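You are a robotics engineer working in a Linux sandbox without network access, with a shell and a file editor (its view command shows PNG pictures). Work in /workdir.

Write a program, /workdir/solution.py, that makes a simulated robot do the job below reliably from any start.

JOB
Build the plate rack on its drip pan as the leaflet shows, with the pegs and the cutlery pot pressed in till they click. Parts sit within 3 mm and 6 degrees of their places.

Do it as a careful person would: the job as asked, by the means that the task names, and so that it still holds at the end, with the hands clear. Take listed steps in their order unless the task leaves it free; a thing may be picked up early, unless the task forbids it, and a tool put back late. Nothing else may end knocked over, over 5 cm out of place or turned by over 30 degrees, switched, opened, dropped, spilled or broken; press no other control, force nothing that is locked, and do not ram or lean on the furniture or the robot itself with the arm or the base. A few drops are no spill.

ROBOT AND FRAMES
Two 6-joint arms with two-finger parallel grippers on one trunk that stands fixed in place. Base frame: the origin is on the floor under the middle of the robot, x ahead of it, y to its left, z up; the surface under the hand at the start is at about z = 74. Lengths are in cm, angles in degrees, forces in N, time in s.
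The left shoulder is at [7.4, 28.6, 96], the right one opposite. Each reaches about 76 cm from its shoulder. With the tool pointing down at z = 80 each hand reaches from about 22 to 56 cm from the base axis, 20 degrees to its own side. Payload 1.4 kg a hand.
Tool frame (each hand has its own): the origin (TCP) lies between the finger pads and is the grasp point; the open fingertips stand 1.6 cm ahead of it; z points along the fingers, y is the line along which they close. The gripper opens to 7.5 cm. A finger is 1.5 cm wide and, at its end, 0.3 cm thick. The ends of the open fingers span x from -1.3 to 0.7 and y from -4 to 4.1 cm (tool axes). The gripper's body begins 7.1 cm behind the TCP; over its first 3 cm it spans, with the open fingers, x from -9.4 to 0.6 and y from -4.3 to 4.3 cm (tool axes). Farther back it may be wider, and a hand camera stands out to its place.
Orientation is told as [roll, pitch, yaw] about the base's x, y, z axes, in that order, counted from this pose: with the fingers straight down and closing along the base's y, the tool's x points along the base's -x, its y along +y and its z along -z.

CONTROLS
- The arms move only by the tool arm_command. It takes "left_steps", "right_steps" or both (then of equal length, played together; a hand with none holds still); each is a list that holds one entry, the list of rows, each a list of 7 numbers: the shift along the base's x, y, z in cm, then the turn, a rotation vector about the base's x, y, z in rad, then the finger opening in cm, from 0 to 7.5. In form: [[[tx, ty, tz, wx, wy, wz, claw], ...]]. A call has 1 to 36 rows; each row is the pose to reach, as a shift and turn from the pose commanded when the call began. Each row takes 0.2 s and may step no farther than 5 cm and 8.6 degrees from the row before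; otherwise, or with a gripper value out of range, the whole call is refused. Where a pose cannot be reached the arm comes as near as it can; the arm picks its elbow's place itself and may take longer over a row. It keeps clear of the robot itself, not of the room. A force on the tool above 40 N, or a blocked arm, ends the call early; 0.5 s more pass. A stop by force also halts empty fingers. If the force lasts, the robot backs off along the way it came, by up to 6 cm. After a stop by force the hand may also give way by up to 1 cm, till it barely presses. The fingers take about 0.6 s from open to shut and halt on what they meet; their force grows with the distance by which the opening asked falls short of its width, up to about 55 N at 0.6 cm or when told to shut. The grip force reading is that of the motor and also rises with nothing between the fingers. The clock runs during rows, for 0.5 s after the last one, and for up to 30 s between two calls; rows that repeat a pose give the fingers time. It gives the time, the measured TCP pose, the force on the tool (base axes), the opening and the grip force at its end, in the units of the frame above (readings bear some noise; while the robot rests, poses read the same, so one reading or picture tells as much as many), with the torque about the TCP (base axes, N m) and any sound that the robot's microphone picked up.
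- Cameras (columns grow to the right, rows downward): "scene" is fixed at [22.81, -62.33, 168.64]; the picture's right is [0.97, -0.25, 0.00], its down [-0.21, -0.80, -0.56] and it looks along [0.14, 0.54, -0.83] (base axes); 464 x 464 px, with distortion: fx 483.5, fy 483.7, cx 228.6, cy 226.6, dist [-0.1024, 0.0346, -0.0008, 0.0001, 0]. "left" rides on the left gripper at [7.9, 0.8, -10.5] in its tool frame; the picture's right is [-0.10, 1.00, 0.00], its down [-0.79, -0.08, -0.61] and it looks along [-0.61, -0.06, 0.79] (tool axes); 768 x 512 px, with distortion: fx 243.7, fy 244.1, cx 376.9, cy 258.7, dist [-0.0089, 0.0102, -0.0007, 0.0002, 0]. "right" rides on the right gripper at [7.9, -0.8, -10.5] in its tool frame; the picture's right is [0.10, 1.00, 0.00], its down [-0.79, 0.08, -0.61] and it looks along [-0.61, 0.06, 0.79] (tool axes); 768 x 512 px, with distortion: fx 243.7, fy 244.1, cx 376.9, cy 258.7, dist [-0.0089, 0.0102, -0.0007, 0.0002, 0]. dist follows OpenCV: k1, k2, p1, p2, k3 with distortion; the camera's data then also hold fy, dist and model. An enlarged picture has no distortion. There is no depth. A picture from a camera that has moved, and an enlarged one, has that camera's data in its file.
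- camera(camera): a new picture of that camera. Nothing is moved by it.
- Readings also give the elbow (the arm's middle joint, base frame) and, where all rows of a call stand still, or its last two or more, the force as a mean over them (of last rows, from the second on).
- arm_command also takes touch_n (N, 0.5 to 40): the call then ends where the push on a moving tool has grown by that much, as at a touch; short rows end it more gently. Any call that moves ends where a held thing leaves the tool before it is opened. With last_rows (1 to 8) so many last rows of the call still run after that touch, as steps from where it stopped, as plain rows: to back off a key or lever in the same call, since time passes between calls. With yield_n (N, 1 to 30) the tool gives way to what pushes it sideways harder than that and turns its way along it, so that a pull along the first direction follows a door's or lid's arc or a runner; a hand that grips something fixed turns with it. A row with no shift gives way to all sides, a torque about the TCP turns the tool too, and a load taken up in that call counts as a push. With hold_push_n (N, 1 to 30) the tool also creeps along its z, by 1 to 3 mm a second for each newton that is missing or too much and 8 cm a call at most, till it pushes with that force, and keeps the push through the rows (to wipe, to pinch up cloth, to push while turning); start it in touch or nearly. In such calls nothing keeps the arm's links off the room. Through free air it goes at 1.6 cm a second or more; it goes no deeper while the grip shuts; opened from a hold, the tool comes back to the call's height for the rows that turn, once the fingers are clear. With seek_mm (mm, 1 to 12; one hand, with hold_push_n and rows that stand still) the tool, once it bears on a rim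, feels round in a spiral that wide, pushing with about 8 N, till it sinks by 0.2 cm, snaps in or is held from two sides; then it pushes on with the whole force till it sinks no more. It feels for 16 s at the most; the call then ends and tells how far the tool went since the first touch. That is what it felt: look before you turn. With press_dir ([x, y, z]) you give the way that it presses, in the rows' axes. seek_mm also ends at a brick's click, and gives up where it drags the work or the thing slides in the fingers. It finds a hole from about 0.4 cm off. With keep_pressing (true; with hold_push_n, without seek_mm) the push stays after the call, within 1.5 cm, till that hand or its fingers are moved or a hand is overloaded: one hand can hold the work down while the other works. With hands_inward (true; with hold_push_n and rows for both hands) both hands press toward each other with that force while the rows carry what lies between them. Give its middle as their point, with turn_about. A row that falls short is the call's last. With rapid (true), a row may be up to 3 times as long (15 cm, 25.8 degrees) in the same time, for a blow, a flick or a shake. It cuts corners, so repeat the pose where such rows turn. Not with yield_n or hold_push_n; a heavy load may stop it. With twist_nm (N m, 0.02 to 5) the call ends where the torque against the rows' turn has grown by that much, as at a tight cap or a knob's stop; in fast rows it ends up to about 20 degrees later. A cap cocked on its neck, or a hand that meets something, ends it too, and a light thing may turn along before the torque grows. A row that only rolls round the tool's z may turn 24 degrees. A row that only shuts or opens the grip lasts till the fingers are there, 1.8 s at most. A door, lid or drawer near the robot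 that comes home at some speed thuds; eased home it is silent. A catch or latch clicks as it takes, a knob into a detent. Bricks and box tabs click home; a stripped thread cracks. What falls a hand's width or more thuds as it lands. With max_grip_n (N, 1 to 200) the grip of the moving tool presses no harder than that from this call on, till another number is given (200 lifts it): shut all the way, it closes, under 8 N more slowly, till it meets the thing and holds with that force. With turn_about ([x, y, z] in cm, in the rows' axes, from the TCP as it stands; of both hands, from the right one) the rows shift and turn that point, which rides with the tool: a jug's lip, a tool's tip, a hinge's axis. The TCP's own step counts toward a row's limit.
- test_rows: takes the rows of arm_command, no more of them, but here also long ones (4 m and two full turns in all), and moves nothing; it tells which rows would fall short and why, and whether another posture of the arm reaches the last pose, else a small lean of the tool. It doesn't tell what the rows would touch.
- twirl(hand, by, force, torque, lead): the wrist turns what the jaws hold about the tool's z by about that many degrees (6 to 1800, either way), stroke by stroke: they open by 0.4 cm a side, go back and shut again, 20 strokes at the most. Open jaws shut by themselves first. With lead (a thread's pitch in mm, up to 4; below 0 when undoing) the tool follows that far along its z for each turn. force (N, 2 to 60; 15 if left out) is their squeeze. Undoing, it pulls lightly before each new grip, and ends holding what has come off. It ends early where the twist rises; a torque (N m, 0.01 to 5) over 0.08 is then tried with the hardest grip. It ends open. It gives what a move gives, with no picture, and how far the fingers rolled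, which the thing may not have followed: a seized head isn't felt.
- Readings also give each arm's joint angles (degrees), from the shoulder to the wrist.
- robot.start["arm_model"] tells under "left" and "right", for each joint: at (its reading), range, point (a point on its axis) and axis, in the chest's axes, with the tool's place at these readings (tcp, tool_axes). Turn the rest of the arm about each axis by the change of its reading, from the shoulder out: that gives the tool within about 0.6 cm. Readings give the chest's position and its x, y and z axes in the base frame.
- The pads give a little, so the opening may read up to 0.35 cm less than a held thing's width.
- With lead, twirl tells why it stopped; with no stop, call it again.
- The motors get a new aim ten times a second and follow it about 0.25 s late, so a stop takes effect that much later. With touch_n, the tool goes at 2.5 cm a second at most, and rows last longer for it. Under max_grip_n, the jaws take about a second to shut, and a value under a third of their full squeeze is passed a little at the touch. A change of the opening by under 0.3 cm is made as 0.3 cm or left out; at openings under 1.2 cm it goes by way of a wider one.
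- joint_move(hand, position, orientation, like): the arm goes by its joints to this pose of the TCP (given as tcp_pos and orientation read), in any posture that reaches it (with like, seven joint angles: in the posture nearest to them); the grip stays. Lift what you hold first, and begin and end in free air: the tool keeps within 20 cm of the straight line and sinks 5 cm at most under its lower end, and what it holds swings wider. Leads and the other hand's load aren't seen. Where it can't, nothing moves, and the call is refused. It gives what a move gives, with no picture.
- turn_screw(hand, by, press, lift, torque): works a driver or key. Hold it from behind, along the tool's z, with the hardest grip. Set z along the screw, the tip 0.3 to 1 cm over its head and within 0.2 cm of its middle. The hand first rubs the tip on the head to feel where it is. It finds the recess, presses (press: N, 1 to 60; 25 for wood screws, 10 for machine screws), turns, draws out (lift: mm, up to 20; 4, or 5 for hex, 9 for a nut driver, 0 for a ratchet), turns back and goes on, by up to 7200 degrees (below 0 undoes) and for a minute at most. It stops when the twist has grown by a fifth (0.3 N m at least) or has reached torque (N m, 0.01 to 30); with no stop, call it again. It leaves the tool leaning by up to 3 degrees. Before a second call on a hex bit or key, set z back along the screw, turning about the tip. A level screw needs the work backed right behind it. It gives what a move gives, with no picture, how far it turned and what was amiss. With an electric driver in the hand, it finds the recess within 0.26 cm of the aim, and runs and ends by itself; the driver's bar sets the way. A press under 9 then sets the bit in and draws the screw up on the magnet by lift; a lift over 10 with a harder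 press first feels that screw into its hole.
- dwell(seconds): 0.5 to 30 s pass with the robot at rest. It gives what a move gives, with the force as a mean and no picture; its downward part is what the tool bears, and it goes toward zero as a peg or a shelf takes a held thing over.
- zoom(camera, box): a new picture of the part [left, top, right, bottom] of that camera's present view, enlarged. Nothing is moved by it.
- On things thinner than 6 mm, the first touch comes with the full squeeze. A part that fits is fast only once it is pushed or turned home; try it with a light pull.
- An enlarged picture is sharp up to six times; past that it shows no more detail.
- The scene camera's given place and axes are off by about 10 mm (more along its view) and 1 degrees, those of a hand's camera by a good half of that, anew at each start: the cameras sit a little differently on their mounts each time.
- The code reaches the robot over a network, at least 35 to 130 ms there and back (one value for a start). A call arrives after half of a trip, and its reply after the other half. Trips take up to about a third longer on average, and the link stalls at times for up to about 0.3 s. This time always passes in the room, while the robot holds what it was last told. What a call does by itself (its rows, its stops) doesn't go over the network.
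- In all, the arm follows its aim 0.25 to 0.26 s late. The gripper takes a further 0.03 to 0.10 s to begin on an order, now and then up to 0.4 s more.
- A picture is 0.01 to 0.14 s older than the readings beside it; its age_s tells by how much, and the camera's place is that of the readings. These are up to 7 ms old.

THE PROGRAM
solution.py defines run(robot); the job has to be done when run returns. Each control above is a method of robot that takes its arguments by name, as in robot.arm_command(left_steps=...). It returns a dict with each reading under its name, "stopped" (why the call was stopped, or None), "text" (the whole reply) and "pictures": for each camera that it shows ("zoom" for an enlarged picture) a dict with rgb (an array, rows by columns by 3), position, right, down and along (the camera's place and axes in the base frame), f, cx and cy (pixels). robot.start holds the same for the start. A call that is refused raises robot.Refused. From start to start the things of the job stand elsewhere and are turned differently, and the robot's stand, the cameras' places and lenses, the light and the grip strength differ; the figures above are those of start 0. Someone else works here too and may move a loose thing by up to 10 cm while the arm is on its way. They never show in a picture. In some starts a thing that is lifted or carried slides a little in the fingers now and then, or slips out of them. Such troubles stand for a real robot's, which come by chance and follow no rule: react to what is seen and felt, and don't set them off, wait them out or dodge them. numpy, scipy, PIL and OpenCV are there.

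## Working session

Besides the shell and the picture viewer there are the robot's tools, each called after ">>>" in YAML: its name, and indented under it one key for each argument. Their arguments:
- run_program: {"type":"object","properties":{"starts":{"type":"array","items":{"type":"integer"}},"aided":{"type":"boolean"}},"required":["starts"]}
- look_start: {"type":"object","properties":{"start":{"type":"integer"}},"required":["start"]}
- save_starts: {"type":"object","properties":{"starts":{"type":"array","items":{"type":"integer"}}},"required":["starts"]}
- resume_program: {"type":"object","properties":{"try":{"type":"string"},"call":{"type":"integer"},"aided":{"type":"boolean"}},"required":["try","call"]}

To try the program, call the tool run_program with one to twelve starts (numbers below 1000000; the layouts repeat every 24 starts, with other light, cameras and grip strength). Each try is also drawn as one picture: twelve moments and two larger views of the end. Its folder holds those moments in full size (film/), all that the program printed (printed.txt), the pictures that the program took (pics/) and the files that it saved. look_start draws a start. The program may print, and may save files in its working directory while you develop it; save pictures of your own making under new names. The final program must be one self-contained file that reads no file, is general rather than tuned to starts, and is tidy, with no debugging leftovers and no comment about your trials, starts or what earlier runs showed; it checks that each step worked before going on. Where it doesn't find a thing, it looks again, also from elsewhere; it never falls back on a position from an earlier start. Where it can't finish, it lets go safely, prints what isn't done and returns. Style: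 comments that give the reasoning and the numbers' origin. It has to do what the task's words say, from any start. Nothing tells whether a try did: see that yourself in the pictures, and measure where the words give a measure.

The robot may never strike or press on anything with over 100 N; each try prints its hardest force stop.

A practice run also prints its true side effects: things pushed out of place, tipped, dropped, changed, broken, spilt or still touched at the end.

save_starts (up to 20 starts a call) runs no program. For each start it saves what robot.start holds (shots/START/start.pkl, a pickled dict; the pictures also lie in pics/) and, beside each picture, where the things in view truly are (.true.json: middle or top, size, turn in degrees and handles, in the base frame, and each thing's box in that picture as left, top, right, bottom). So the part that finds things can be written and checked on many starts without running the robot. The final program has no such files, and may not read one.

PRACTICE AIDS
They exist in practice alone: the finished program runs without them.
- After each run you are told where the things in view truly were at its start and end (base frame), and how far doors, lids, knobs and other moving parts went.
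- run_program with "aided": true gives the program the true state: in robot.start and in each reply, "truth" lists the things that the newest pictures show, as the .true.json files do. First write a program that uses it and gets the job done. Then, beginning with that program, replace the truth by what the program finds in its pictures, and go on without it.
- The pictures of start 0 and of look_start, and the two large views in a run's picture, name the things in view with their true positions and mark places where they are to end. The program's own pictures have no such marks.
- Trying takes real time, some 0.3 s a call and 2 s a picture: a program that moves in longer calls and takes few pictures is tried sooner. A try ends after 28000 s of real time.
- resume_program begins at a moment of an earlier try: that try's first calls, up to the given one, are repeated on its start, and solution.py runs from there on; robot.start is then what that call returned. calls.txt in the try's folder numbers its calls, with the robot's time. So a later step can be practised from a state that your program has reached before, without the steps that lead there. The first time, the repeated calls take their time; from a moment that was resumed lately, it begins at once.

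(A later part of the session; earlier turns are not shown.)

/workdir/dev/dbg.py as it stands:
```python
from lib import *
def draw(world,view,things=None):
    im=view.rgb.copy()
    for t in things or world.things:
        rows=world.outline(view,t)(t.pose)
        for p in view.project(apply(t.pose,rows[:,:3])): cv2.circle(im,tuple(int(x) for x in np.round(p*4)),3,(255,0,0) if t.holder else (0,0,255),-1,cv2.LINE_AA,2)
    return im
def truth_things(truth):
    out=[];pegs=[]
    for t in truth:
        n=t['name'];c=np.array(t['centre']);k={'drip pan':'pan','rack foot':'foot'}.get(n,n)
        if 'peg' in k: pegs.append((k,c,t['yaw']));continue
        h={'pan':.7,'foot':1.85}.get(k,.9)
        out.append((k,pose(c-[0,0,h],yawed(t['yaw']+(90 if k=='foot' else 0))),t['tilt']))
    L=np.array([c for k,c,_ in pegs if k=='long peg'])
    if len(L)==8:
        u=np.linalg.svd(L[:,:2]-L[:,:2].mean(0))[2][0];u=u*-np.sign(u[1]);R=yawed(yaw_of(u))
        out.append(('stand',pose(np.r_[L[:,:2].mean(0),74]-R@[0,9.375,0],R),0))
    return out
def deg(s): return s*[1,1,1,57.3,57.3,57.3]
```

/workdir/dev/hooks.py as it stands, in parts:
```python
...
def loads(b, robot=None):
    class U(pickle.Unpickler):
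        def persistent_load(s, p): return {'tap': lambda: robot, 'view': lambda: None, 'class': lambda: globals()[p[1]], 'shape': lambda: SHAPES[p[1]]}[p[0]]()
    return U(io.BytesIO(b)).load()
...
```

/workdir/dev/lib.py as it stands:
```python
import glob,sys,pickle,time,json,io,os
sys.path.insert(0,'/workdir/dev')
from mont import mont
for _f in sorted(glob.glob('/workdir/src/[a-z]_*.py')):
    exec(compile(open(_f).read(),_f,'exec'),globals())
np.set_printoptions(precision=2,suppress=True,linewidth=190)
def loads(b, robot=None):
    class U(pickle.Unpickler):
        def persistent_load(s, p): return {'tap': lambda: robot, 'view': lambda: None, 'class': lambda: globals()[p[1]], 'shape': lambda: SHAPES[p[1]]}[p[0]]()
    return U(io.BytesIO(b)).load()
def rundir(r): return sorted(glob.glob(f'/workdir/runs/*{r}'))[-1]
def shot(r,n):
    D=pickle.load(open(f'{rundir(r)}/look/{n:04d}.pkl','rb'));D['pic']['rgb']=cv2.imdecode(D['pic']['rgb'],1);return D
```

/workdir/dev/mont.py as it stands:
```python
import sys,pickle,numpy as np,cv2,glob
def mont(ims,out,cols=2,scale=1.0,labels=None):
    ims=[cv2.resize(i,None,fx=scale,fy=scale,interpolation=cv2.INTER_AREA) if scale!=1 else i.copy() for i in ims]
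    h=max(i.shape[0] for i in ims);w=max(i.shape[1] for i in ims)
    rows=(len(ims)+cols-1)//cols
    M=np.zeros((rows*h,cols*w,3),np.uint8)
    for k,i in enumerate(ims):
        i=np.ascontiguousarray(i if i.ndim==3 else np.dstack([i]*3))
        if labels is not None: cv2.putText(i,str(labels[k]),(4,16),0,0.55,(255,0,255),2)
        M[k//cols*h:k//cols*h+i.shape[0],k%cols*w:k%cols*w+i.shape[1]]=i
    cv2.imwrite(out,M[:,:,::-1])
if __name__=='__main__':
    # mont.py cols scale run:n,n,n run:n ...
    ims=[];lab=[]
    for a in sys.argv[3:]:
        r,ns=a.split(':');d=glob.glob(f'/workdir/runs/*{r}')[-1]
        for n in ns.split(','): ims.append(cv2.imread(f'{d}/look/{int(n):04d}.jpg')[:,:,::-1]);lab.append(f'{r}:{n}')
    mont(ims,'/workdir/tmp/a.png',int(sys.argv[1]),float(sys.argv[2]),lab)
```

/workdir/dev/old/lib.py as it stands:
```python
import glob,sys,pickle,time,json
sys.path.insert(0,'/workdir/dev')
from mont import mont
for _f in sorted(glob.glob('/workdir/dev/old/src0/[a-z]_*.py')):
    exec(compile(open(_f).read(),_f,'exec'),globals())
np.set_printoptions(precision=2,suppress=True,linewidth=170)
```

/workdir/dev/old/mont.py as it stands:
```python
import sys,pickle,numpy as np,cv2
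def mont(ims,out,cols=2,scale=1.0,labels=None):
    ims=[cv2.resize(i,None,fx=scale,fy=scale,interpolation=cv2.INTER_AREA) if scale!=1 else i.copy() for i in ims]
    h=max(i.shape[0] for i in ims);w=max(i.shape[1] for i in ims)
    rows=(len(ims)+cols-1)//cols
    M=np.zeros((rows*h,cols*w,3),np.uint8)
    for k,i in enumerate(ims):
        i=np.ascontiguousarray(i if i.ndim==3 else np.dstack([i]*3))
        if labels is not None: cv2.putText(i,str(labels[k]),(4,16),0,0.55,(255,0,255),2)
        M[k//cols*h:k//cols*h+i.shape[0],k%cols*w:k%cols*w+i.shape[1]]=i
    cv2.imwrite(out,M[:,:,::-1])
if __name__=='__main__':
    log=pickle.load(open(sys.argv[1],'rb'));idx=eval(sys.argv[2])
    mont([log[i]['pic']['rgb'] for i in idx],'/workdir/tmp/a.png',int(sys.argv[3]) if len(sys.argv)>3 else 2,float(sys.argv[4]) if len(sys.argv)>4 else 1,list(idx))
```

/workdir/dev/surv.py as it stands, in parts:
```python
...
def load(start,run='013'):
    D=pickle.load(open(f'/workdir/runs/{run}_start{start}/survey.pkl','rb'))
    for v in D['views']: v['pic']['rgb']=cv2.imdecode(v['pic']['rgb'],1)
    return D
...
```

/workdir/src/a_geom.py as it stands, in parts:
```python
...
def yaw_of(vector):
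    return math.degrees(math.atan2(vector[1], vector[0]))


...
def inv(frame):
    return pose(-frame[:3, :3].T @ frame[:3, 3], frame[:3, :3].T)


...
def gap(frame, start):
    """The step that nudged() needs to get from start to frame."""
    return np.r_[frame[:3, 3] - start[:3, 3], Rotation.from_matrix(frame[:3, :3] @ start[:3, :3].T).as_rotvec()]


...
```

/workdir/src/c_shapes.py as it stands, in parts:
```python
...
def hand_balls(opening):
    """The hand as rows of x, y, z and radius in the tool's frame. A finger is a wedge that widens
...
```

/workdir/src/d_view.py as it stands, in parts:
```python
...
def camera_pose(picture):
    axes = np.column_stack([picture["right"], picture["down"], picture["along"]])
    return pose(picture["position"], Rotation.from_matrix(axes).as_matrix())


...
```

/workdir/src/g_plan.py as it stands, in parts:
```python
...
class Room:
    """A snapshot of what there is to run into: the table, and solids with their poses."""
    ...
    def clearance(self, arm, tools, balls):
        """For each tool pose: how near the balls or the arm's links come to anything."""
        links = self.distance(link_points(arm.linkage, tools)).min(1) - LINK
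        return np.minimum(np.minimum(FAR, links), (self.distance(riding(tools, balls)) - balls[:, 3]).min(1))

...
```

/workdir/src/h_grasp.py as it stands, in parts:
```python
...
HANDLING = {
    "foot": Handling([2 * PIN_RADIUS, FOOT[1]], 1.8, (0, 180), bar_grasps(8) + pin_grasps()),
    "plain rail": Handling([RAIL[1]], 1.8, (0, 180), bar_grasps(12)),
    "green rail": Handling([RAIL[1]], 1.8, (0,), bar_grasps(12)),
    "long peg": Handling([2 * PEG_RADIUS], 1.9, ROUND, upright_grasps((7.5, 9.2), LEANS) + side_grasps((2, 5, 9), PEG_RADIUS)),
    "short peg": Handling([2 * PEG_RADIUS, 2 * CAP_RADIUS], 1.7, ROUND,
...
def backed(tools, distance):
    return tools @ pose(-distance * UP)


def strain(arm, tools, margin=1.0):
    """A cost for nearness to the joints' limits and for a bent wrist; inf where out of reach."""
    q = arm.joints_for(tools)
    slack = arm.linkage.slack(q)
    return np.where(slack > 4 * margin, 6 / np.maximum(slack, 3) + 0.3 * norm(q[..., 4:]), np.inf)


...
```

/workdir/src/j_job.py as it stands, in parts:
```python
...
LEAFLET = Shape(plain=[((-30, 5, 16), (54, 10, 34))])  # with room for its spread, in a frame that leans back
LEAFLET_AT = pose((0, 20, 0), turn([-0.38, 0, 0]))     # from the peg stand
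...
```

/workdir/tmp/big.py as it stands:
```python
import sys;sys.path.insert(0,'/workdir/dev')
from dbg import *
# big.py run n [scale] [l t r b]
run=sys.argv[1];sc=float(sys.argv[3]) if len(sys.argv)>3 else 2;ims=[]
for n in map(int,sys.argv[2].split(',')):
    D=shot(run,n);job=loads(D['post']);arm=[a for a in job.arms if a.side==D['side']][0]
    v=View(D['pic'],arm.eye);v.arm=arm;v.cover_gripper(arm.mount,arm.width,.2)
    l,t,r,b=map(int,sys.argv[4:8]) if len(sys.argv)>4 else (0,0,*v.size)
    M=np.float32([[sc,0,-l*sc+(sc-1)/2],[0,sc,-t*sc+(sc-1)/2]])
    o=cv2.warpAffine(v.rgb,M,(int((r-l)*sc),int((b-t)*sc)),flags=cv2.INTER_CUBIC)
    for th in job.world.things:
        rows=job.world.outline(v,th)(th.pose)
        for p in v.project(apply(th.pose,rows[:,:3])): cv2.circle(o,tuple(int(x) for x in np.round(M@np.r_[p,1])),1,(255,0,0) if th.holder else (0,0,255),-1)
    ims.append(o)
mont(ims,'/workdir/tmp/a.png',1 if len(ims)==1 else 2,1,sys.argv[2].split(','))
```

View /workdir/tmp/a.png

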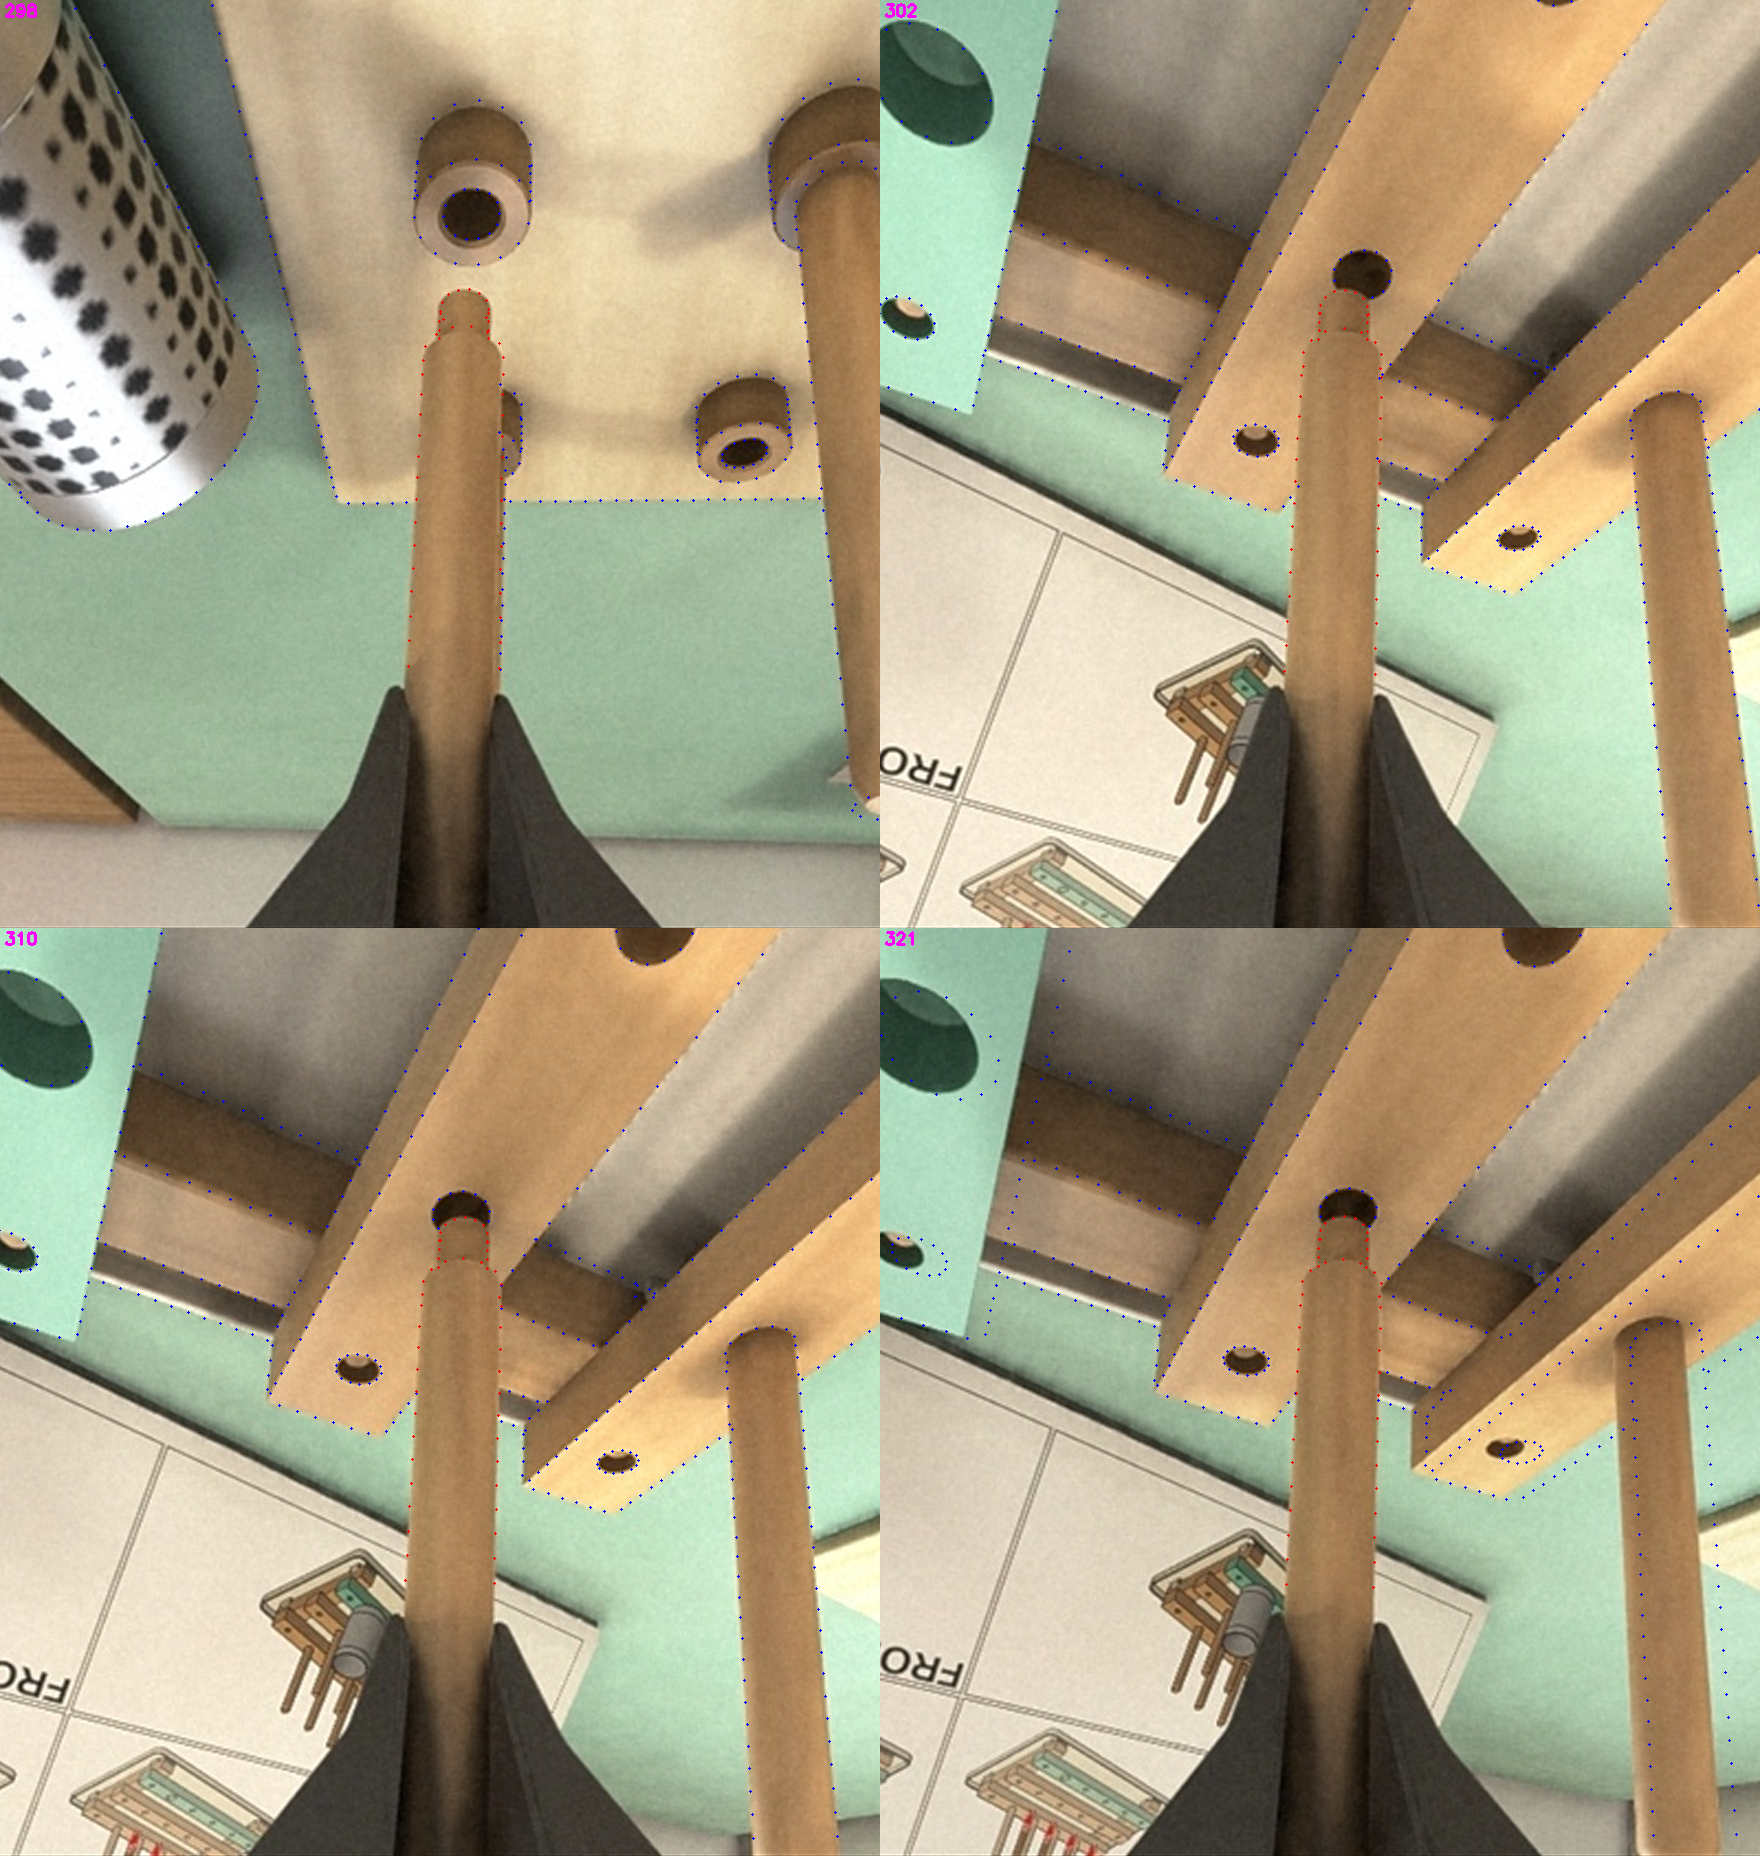

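```bash
cd /workdir && dev/lg 016_start3 308 326; python dev/relook.py 016_start3 312,313,315;  python tmp/big.py 016_start3 310,312,313,315 1.1
```

```text
  [308] look r RK+68/56:0.09 pa-25/27:0.06 gr+77/59:0.05 pl+76/72:0.01 pl+82/72:0.02 fo+42/42:0.02 lo*+60/46:0.02
  [309] steer [-0.18 -0.07 -0.24] -> [-0.07 -0.01  0.06] F [-0.2 -0.5 -0.4] play -0.14
  [310] look r RK+68/57:0.09 pa-23/24:0.05 gr+76/59:0.04 pl+77/76:0.02 pl+81/71:0.02 fo+42/42:0.02 lo*+65/56:0.01
   line_up -> None [[-0.11, -0.02, 1.61]] tilt 0.4 F [-0.2 -0.5 -0.4] 
  [311] steer* [-0.05 -0.02  0.91] -> [0.07 0.02 0.55] F [1.5 2.1 5.3] play -0.14
  [312] look r RK+68/57:0.17 pa+65/68:0.31 gr-75/57:0.27 pl-75/73:0.26 pl-78/70:0.28 fo+45/45:0.13 lo*+64/53:0.01
  [313] look r RK+68/55:0.21 pa+59/61:0.30 gr-13/10:0.02 pl+76/74:0.26 pl-74/63:0.25 fo+46/46:0.07 lo*+61/51:0.01
   lower -> False [[0.03, 0.1, 1.28]] tilt 0.5 F [1.5 2.1 5.3] 
  [314] steer [ 0.    0.   -0.43] -> [ 0.03  0.   -0.05] F [ 0.7 -0.1 -1.5] play -0.01
   back_off -> None [[0.11, 0.13, 1.61]] tilt 0.1 F [ 0.7 -0.1 -1.5] 
  [315] look r RK+52/38:0.18 pa+62/66:0.22 gr-75/57:0.26 pl+76/76:0.09 pl-79/71:0.24 fo+48/48:0.08 lo*+65/57:0.03
  [316] steer [ 0.31 -0.02 -0.2 ] -> [-0.11  0.05  0.02] F [4. 3. 0.] play -0.14
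  [317] look r RK+53/40:0.18 pa+66/71:0.24 gr-74/55:0.25 pl+76/75:0.05 pl-15/17:0.03 fo+47/47:0.05 lo*+67/60:0.01
  [318] steer [ 0.08 -0.17 -0.05] -> [-0.05 -0.04  0.01] F [ 4.1  3.3 -0.9] play -0.14
  [319] look r RK+52/40:0.24 pa+64/71:0.19 gr-74/55:0.25 pl+78/76:0.01 pl-12/15:0.01 fo+44/44:0.04 lo*+67/58:0.01
  [320] steer [-0.01 -0.14 -0.08] -> [-0.01 -0.08  0.03] F [ 3.7  1.6 -0.4] play -0.13
  [321] look r RK+52/40:0.33 pa+70/73:0.30 gr-74/57:0.26 pl+78/77:0.01 pl-79/73:0.27 fo+46/46:0.04 lo*+65/56:0.01
   line_up -> None [[-0.02, -0.09, 1.6]] tilt 0.1 F [ 3.7  1.6 -0.4] 
  [322] steer* [-0.01 -0.1   0.9 ] -> [0.11 0.08 0.48] F [0.4 0.1 3.5] play -0.14
  [323] look r RK+52/40:0.24 pa+69/72:0.31 gr-75/57:0.26 pl+78/77:0.02 pl-80/72:0.27 fo+47/47:0.02 lo*+66/58:0.01
   lower -> False [[0.19, 0.06, 1.24]] tilt 0.5 F [0.4 0.1 3.5] 
  [324] steer [ 0.    0.   -0.44] -> [ 0.22  0.09 -0.01] F [ 0.2  0.4 -0.6] play -0.14
   back_off -> None [[0.47, 0.18, 1.64]] tilt 0.9 F [ 0.2  0.4 -0.6] 
  [325] look r RK-32/34:0.45 lo*+65/55:0.02
  [326] look r RK+39/33:0.62 pa+54/63:0.07 gr-70/54:0.37 pl+72/71:0.24 pl+76/61:0.20 fo+46/46:0.05 lo*+66/56:0.02
312 before [[0.07, 0.07, 1.27]]
   picture [[0.11, -0.01, 1.18]]
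   RK         +68/58 n532 [ 0.06 -0.12 -0.1  -0.14  0.03 -0.06] sd [0.02 0.02 0.03 0.11 0.11 0.09] [[0.05, 0.1, 1.26]]
   pan        -26/27 n48 [-0.03  0.08 -0.01  0.11  0.02  0.09] sd [0.05 0.03 0.05 0.11 0.1  0.13] [[0.05, 0.1, 1.26]]
   green rail +76/59 n84 [ 0.01 -0.01 -0.01  0.04  0.02  0.04] sd [0.03 0.02 0.04 0.32 0.14 0.08] [[0.05, 0.11, 1.27]]
   plain rail +77/76 n133 [ 0.01 -0.    0.    0.    0.01  0.02] sd [0.02 0.02 0.03 0.17 0.11 0.07] [[0.05, 0.11, 1.27]]
   plain rail +81/73 n194 [ 0.02  0.01 -0.02 -0.02 -0.02 -0.01] sd [0.02 0.03 0.03 0.12 0.08 0.09] [[0.04, 0.1, 1.28]]
   foot       +42/42 n71 [-0.03 -0.02  0.01 -0.01  0.03 -0.06] sd [0.03 0.01 0.03 0.16 0.13 0.16] [[0.05, 0.11, 1.27]]
   long peg   +64/55 n52 [-0.   -0.    0.   -0.21  0.25  0.04] sd [0.03 0.03 0.04 0.26 0.33 2.04] [[0.04, 0.1, 1.27]]
313 before [[0.13, -0.08, 1.21]]
   picture [[0.13, -0.07, 1.21]]
   RK         +68/56 n567 [ 0.1  -0.17 -0.08 -0.22 -0.09 -0.15] sd [0.02 0.02 0.03 0.13 0.12 0.11] [[0.03, 0.1, 1.28]]
   pan        +61/63 n42 [-0.08  0.29 -0.04  0.2  -0.11  0.54] sd [0.05 0.03 0.05 0.12 0.11 0.13] [[0.12, -0.22, 1.3]]
   green rail -14/10 n85 [-0.    0.02  0.02  0.02  0.   -0.02] sd [0.05 0.02 0.05 0.32 0.16 0.14] [[0.12, -0.22, 1.3]]
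   plain rail -16/17 n135 [-0.03  0.01  0.04  0.01 -0.01  0.06] sd [0.03 0.03 0.05 0.18 0.13 0.13] [[0.12, -0.22, 1.3]]
   plain rail -74/65 n233 [ 0.18 -0.14 -0.1   0.08  0.11 -0.34] sd [0.02 0.03 0.02 0.12 0.09 0.11] [[0.12, -0.22, 1.3]]
   foot       +46/46 n72 [ 0.11  0.06 -0.05  0.16 -0.1  -0.03] sd [0.05 0.01 0.04 0.18 0.15 0.19] [[0.04, -0.25, 1.35]]
   long peg   +61/51 n52 [ 0.01  0.01 -0.01 -0.11  0.18 -0.04] sd [0.03 0.03 0.04 0.26 0.33 2.04] [[0.04, -0.25, 1.34]]
315 before [[0.11, 0.13, 1.61]]
   picture [[0.12, 0.06, 1.53]]
   RK         +52/39 n529 [ 0.04 -0.14  0.11 -0.05 -0.05 -0.31] sd [0.02 0.02 0.03 0.12 0.11 0.11] [[0.09, 0.13, 1.51]]
   pan        +63/68 n45 [-0.03  0.22  0.03  0.19 -0.07  0.31] sd [0.04 0.02 0.04 0.09 0.09 0.1 ] [[0.12, -0.06, 1.47]]
   green rail -75/58 n84 [ 0.02 -0.25  0.04  0.08 -0.03 -0.43] sd [0.03 0.02 0.04 0.32 0.15 0.08] [[0.12, -0.06, 1.47]]
   plain rail +76/77 n136 [-0.05  0.06  0.05 -0.03 -0.05  0.06] sd [0.02 0.03 0.04 0.24 0.15 0.1 ] [[0.17, -0.12, 1.44]]
   plain rail -79/71 n195 [ 0.16 -0.16 -0.08 -0.05  0.01 -0.42] sd [0.02 0.03 0.03 0.13 0.09 0.11] [[0.17, -0.12, 1.44]]
   foot       +46/46 n72 [-0.02  0.05  0.03  0.02  0.03 -0.01] sd [0.04 0.01 0.04 0.18 0.16 0.19] [[0.17, -0.12, 1.43]]
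   long peg   +66/58 n52 [ 0.02  0.02  0.   -0.56  0.7   0.25] sd [0.05 0.04 0.06 0.47 0.66 2.01] [[0.18, -0.12, 1.43]]
```

View /workdir/tmp/a.png

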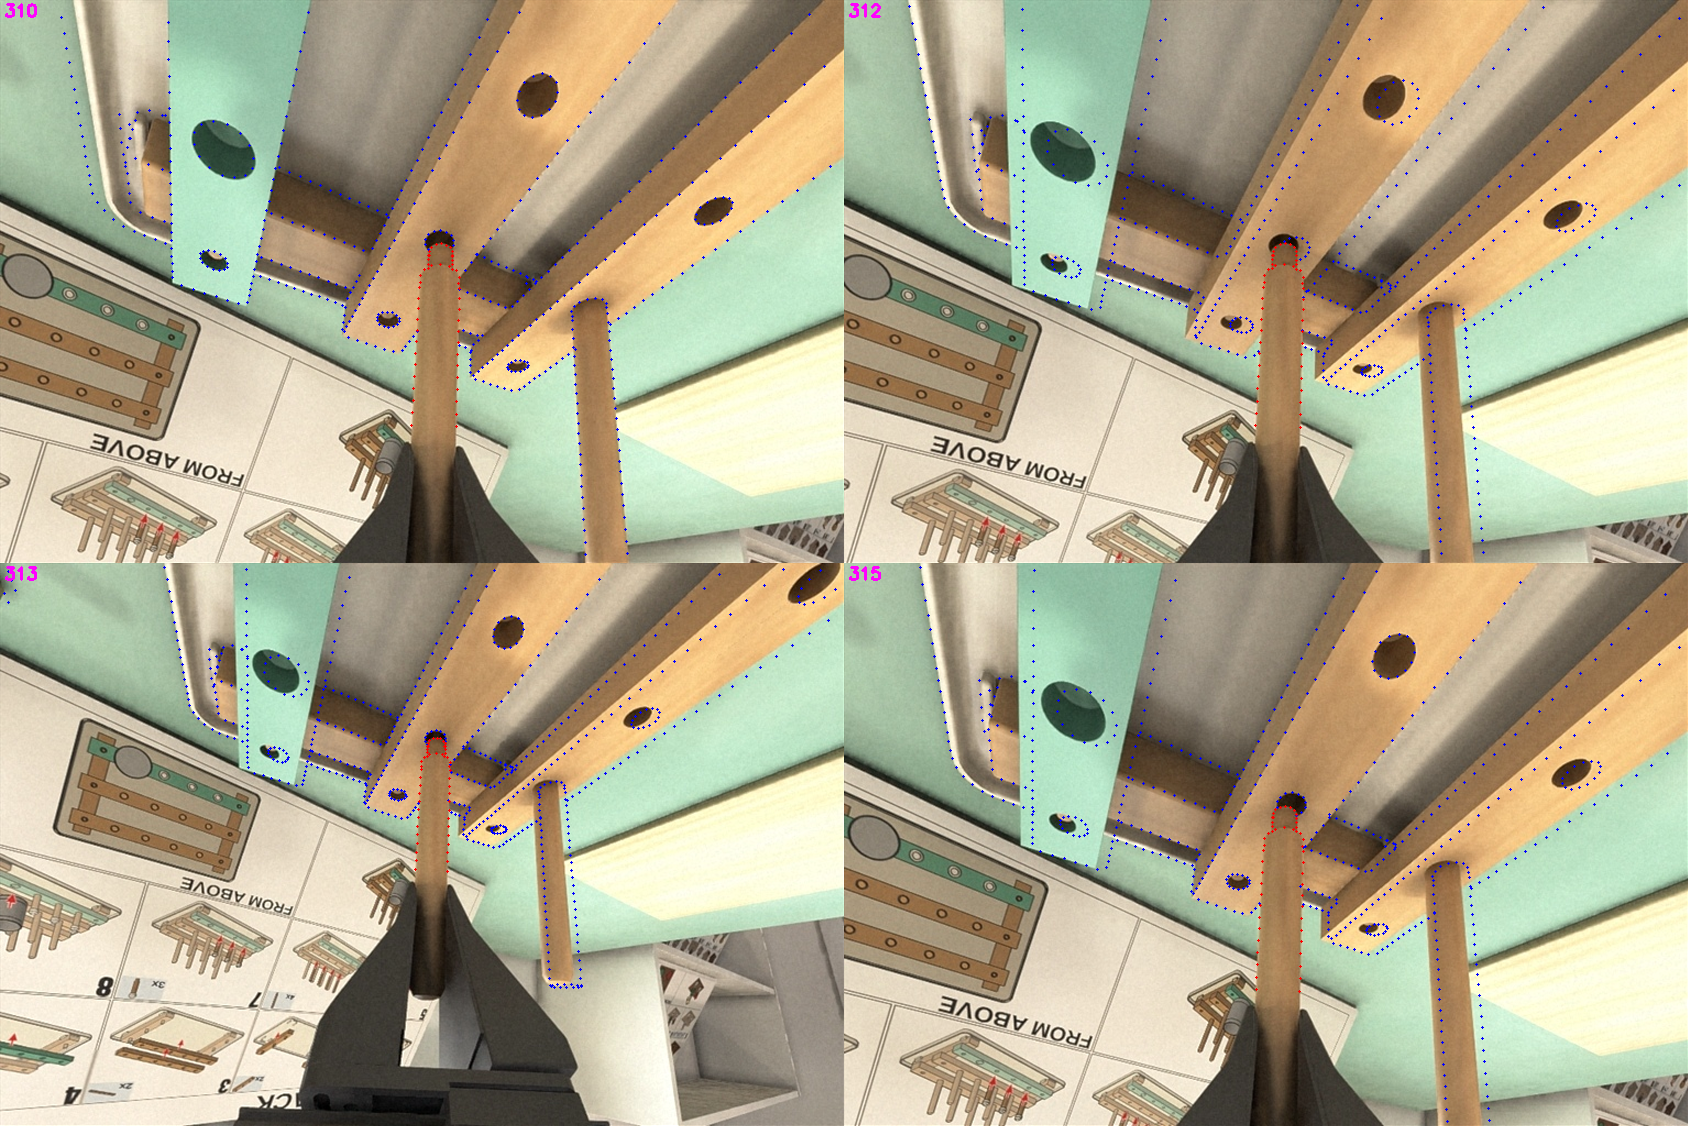

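```bash
cd /workdir && cat >> tmp/t1.py <<'E'
E
cat > tmp/t1.py <<'E'
import sys;sys.path.insert(0,'/workdir/dev')
from dbg import *
job=loads(open('/workdir/runs/016_start0/snap/0336_fetch.pkl','rb').read())
pot=job.kit[7];how=HANDLING['pot'];arm=job.arms[1]
tools=pot.frame@how.spins@how.grasps[:,None]
within=(tools[...,2,2]<-.3)&(abs(tools[...,2,1])<.4)
T=tools[within];T=T[np.isfinite(strain(arm,T))]
for name,solid in [(t.kind,(t.shape,t.frame)) for t in job.world.things]+[('leaflet',(LEAFLET,job.stand.frame@LEAFLET_AT))]:
    print(name,np.sort(np.minimum(Room([solid]).clearance(arm,T,hand_balls(7.5)),Room([solid]).clearance(arm,backed(T,7),hand_balls(7.5))))[-5:])
E
python tmp/t1.py; ls runs/016_start0/look | grep jpg | head -22 | tr '\n' ' '; python dev/mont.py 3 0.8 016_start0:24,26,28,30,32,36
```

```text
pan [1.17 1.17 1.27 1.27 1.27]
stand [-0.16  0.1   0.13  0.17  0.22]
green rail [1.17 1.17 1.27 1.27 1.27]
plain rail [1.17 1.17 1.27 1.27 1.27]
plain rail [1.17 1.17 1.27 1.27 1.27]
foot [1.17 1.17 1.27 1.27 1.27]
foot [1.17 1.17 1.27 1.27 1.27]
pot [0.8  0.8  0.81 0.81 0.81]
leaflet [0.65 0.65 1.17 1.26 1.27]
0002.jpg 0004.jpg 0006.jpg 0008.jpg 0010.jpg 0012.jpg 0014.jpg 0016.jpg 0018.jpg 0020.jpg 0022.jpg 0024.jpg 0026.jpg 0028.jpg 0030.jpg 0032.jpg 0034.jpg 0036.jpg 0038.jpg 0040.jpg 0042.jpg 0044.jpg 
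```

View /workdir/tmp/a.png

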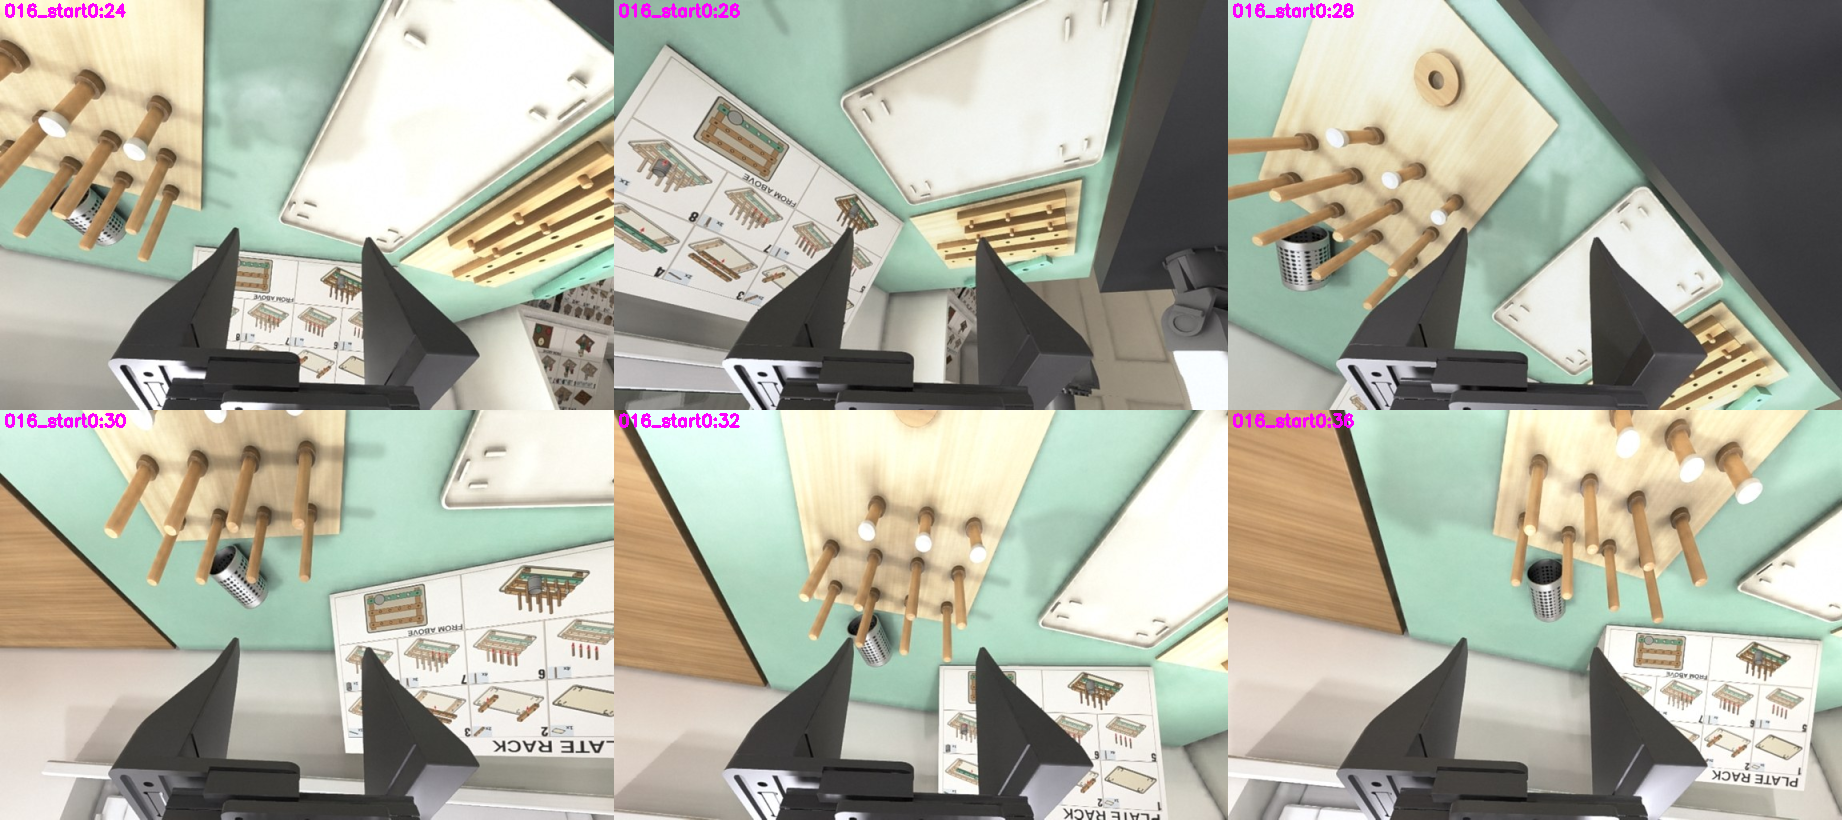

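```bash
cd /workdir && cat > tmp/t1.py <<'E'
import sys;sys.path.insert(0,'/workdir/dev')
from dbg import *
r='016_start3';C=pickle.load(open(rundir(r)+'/calls.pkl','rb'))
print([k for k in C[1][2]],C[1][0]);print(C[1][2]['text'][:400])
out={'left':[],'right':[]}
for f in sorted(glob.glob(rundir(r)+'/look/*.pkl'))[:200]:
    D=pickle.load(open(f,'rb'));job=loads(D['pre']);arm=[a for a in job.arms if a.side==D['side']][0]
    out[D['side']].append(deg(gap(camera_pose(D['pic'])@inv(arm.given_mount),arm.read)))
for s,v in out.items(): v=np.array(v);print(s,np.median(v,0),v.std(0),np.abs(v-np.median(v,0)).max(0))
E
python tmp/t1.py; cat dev/surv.py; cat > tmp/t2.py <<'E'
import sys;sys.path.insert(0,'/workdir/dev')
from surv import *
for s in range(12):
    D=load(s);tr=truth_things(D['truth']);P=pickle.load(open(f'/workdir/tmp/pot{s}.pkl','rb'))[0]
    print(s,' '.join(f'{k[:2]}({T[0,3]:.0f},{T[1,3]:.0f},{T[2,3]:.1f},{yaw_of(T[:,0]):.0f}{",t%d"%t if t else ""})' for k,T,t in tr),'pot',P[:2,3].round())
E
python tmp/t2.py; grep -h "STOP/SOUND" runs/01[3-6]_*/log.txt | sed 's/.*STOP.SOUND//' | cut -c1-110 | sed 's/[0-9.]\+/N/g' | sort | uniq -c | sort -rn | head -20
```

```text
['stopped', 'text', '1.28 times; it has an f, cx and cy of its own', 'truth'] zoom
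1.28 times; it has an f, cx and cy of its own
left [-0.01 -0.03 -0.01 -0.02 -0.   -0.02] [0.02 0.05 0.02 0.04 0.07 0.04] [0.07 0.11 0.09 0.16 0.17 0.09]
right [ 0.04 -0.08 -0.08  0.1   0.03 -0.03] [0.03 0.05 0.03 0.04 0.03 0.03] [0.14 0.18 0.11 0.11 0.12 0.09]
from dbg import *
class Fake:
    def __init__(s,start): s.start=start;s.pic=None
    def zoom(s,**k): return {'pictures':{'zoom':s.pic}}
def load(start,run='013'):
    D=pickle.load(open(f'/workdir/runs/{run}_start{start}/survey.pkl','rb'))
    for v in D['views']: v['pic']['rgb']=cv2.imdecode(v['pic']['rgb'],1)
    return D
def visit(job,robot,v):
    arm=job.arms[v['side']=='right'];arm.take(v['reply']);robot.pic=v['pic'];return arm
0 pa(32,5,74.0,178) fo(31,22,74.8,0) fo(31,27,74.8,0) pl(35,33,74.8,0) pl(35,38,74.8,0) gr(37,52,74.5,-152,t3) st(35,-31,74.0,-90) pot [ 63. -33.]
1 pa(37,12,74.0,-90) fo(38,33,74.8,1) fo(38,38,74.8,1) pl(42,44,74.8,1) pl(42,49,74.8,1) gr(44,60,74.5,16,t6) st(41,-19,74.0,-89) pot [31. -6.]
2 pa(45,11,74.0,-90) fo(31,31,74.8,-178) fo(35,36,74.8,3) pl(44,42,74.8,2) pl(44,50,74.8,172) gr(38,64,74.0,-23) st(41,-23,74.0,-94) pot [26.  4.]
3 pa(45,2,74.0,-170) fo(39,23,74.5,173,t12) fo(40,33,74.8,0) pl(44,38,74.8,0) pl(44,44,74.8,0) gr(57,58,74.0,167) st(45,-26,74.0,-90) pot [ 49. -43.]
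4 pa(45,15,74.0,-85) fo(34,36,74.8,1) fo(34,42,74.8,1) pl(38,47,74.8,1) pl(48,70,74.0,-2) gr(41,57,74.8,22) st(41,-17,74.0,-85) pot [27. 17.]
5 pa(36,6,74.0,-90) fo(19,10,74.0,-108) fo(29,32,74.8,-1) pl(33,38,74.8,-1) pl(33,43,74.8,-1) gr(33,49,74.8,-1) st(35,-25,74.0,-90) pot [ 23. -32.]
6 pa(49,6,74.0,-98) fo(46,27,74.8,0) fo(46,32,74.8,0) pl(50,38,74.8,0) pl(50,43,74.8,0) gr(50,54,74.0,179) st(52,-26,74.0,-88) pot [ 35. -18.]
7 pa(50,5,74.0,-7) fo(42,23,74.4,5,t28) fo(47,56,74.0,160) pl(56,36,74.8,174) pl(50,43,74.8,0) gr(50,49,74.8,0) st(51,-27,74.0,-91) pot [ 42. -24.]
8 pa(50,12,74.0,-90) fo(45,32,74.8,0) fo(45,38,74.8,0) pl(49,43,74.8,0) pl(49,48,74.8,0) gr(49,54,74.8,0) st(51,-21,74.0,-91) pot [ 35. -28.]
9 pa(43,13,74.0,-12) fo(39,42,74.8,-5) fo(51,33,74.0,-6) pl(44,52,74.8,-5) pl(44,58,74.8,-5) gr(51,66,74.5,0,t11) st(46,-18,74.0,-92) pot [ 45. -23.]
10 pa(41,-4,74.0,-93) fo(37,18,74.8,3) fo(37,23,74.8,3) pl(41,28,74.8,3) pl(41,34,74.8,3) gr(44,47,74.5,-26,t3) st(41,-38,74.0,-91) pot [ 39. -48.]
11 pa(49,10,74.0,-90) fo(41,32,74.8,0) fo(58,63,74.0,-5) pl(49,38,74.8,3) pl(56,47,74.8,-168) gr(45,54,74.8,0) st(45,-21,74.0,-90) pot [ 39. -29.]
     21  None ['heard: snap']
     21  None ["right hand out of reach, approached as far as the arm can: row N (row N: the arm would meet the robot'
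      7  None ["right hand out of reach, approached as far as the arm can: row N (row N: the arm would meet the robo
      6  stopped in row N (left hand): the force on the tool passed its limit at N N (the readings are from after the
      2  None ["left hand out of reach, approached as far as the arm can: row N (row N: the arm would meet the robot's
      1  stopped in row N (left hand): the held thing left the tool; the commanded pose is now the measured one []
```

```bash
cd /workdir && grep -n "out of reach" runs/01[3-6]_*/log.txt | awk -F: '{print $1}' | uniq -c; python - <<'E'
import pickle,glob,re
for d in glob.glob('/workdir/runs/01[3-6]_*/calls.pkl'):
    C=pickle.load(open(d,'rb'));k=0
    for i,(n,a,o) in enumerate(C,1):
        for l in o['text'].split('\n'):
            if 'out of reach' in l and (k<3 or 'left' in l): k+=1;print(d[14:24],i,len(list(a.values())[0][0]),l[:420])
E
grep -n "held thing left" -B6 -A12 runs/01[3-6]_*/log.txt | cut -c1-200 | head -50
```

```text
      2 runs/016_start0/log.txt
     28 runs/016_start5/log.txt
016_start5 63 28 right hand out of reach, approached as far as the arm can: row 28 (row 28: the arm would meet the robot's body; short by 1.0 cm and 1.0 degrees)
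016_start5 67 6 right hand out of reach, approached as far as the arm can: row 3 (row 3: the arm would meet the robot's body; short by 1.8 cm and 0.0 degrees)
016_start5 69 9 right hand out of reach, approached as far as the arm can: row 1 (row 1: the arm would meet the robot's body; short by 0.4 cm and 0.0 degrees)
016_start0 50 7 left hand out of reach, approached as far as the arm can: row 5 (row 5: the arm would meet the robot's body; short by 0.9 cm and 0.0 degrees)
016_start0 64 4 left hand out of reach, approached as far as the arm can: row 2 (row 2: the arm would meet the robot's body; short by 0.3 cm and 0.0 degrees)
runs/016_start8/log.txt-157-[140] t178 pick left plain rail [0.  0.  2.1]z[ 0.64  0.   -0.77]
runs/016_start8/log.txt-158-  [142] look l RK+58/54:0.15 pa+57/59:0.15 gr+82/87:0.12 pl+77/85:0.03 pl+56/82:0.04 fo+62/63:0.10
runs/016_start8/log.txt-159-  [144] look l RK+61/60:0.15 pa+52/57:0.16 gr+62/76:0.35 pl+85/89:0.05 pl+61/80:0.04 fo+67/73:0.15
runs/016_start8/log.txt-160-  [147] look l RK+62/59:0.07 pa+61/63:0.06 gr+84/88:0.13 pl+79/86:0.03 fo+66/67:0.07 pl*+73/85:1.37
runs/016_start8/log.txt-161-   pick -> None inhand [ 0.02  0.11  1.33 -1.5   1.3   0.34] w 2.82 
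runs/016_start8/log.txt-162-[147] t189 pass_over plain rail [ 31.   4. 100.]z[ 0.52 -0.74 -0.42] [ 9. -0.  2.]z[-0.74  0.   -0.67]
runs/016_start8/log.txt:163:  [148] STOP/SOUND stopped in row 1 (left hand): the held thing left the tool; the commanded pose is now the measured one []
runs/016_start8/log.txt:164:[148] t191 recover the left arm stopped: stopped in row 1 (left hand): the held thing left the tool; the commanded pose is now the measured one
runs/016_start8/log.txt-165-[148] t191 lose plain rail
runs/016_start8/log.txt-166-[150] t194 survey
runs/016_start8/log.txt-167-  [152] look l RK+53/45:0.18 pa+40/42:0.11 st+69/60:0.17 fo+65/62:0.08 fo+73/66:0.03 po+54/53:0.05
runs/016_start8/log.txt-168-  [154] look l RK+59/50:0.10 pa+43/44:0.11 st+69/57:0.13 fo+68/61:0.03 fo+71/62:0.00 po+66/45:0.03
runs/016_start8/log.txt-169-  [156] look l RK+68/64:0.09 pa+65/67:0.04 st+68/58:0.08 fo+71/62:0.03 po+62/41:0.06
runs/016_start8/log.txt-170-  [158] look l RK+61/55:0.16 pa+51/52:0.06 st+65/53:0.09 gr+79/83:0.15 pl+79/81:0.02 fo+68/56:0.05 fo+69/60:0.02
runs/016_start8/log.txt-171-  [160] look l RK+55/51:0.06 pa+43/45:0.09 st+63/52:0.10 gr+78/79:0.09 pl+68/77:0.01 fo+58/55:0.04 fo+72/73:0.02
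runs/016_start8/log.txt-172-  [162] look l RK+62/57:0.09 pa+54/54:0.08 st+64/47:0.06 gr+83/85:0.05 pl+79/84:0.02 fo+69/59:0.02 fo+72/73:0.04
runs/016_start8/log.txt-173-  [164] look l RK+59/60:0.33 pa+59/61:0.11 gr+78/76:0.12 pl+62/74:0.07
runs/016_start8/log.txt-174-  [166] look l RK+66/61:0.14 pa+58/62:0.03 gr+82/77:0.01 pl+72/72:0.03 fo+71/64:0.02
runs/016_start8/log.txt-175-  [169] look r RK+61/55:0.04 pa+51/54:0.06 st+60/55:0.22 fo+64/57:0.12 fo+72/64:0.02 po+71/71:0.06
runs/016_start8/log.txt-176-  [171] look r RK+53/49:0.25 pa+44/49:0.08 st+62/52:0.16 pl+69/74:0.20 fo+69/69:0.01 fo+65/60:0.05 po+70/70:0.02
```

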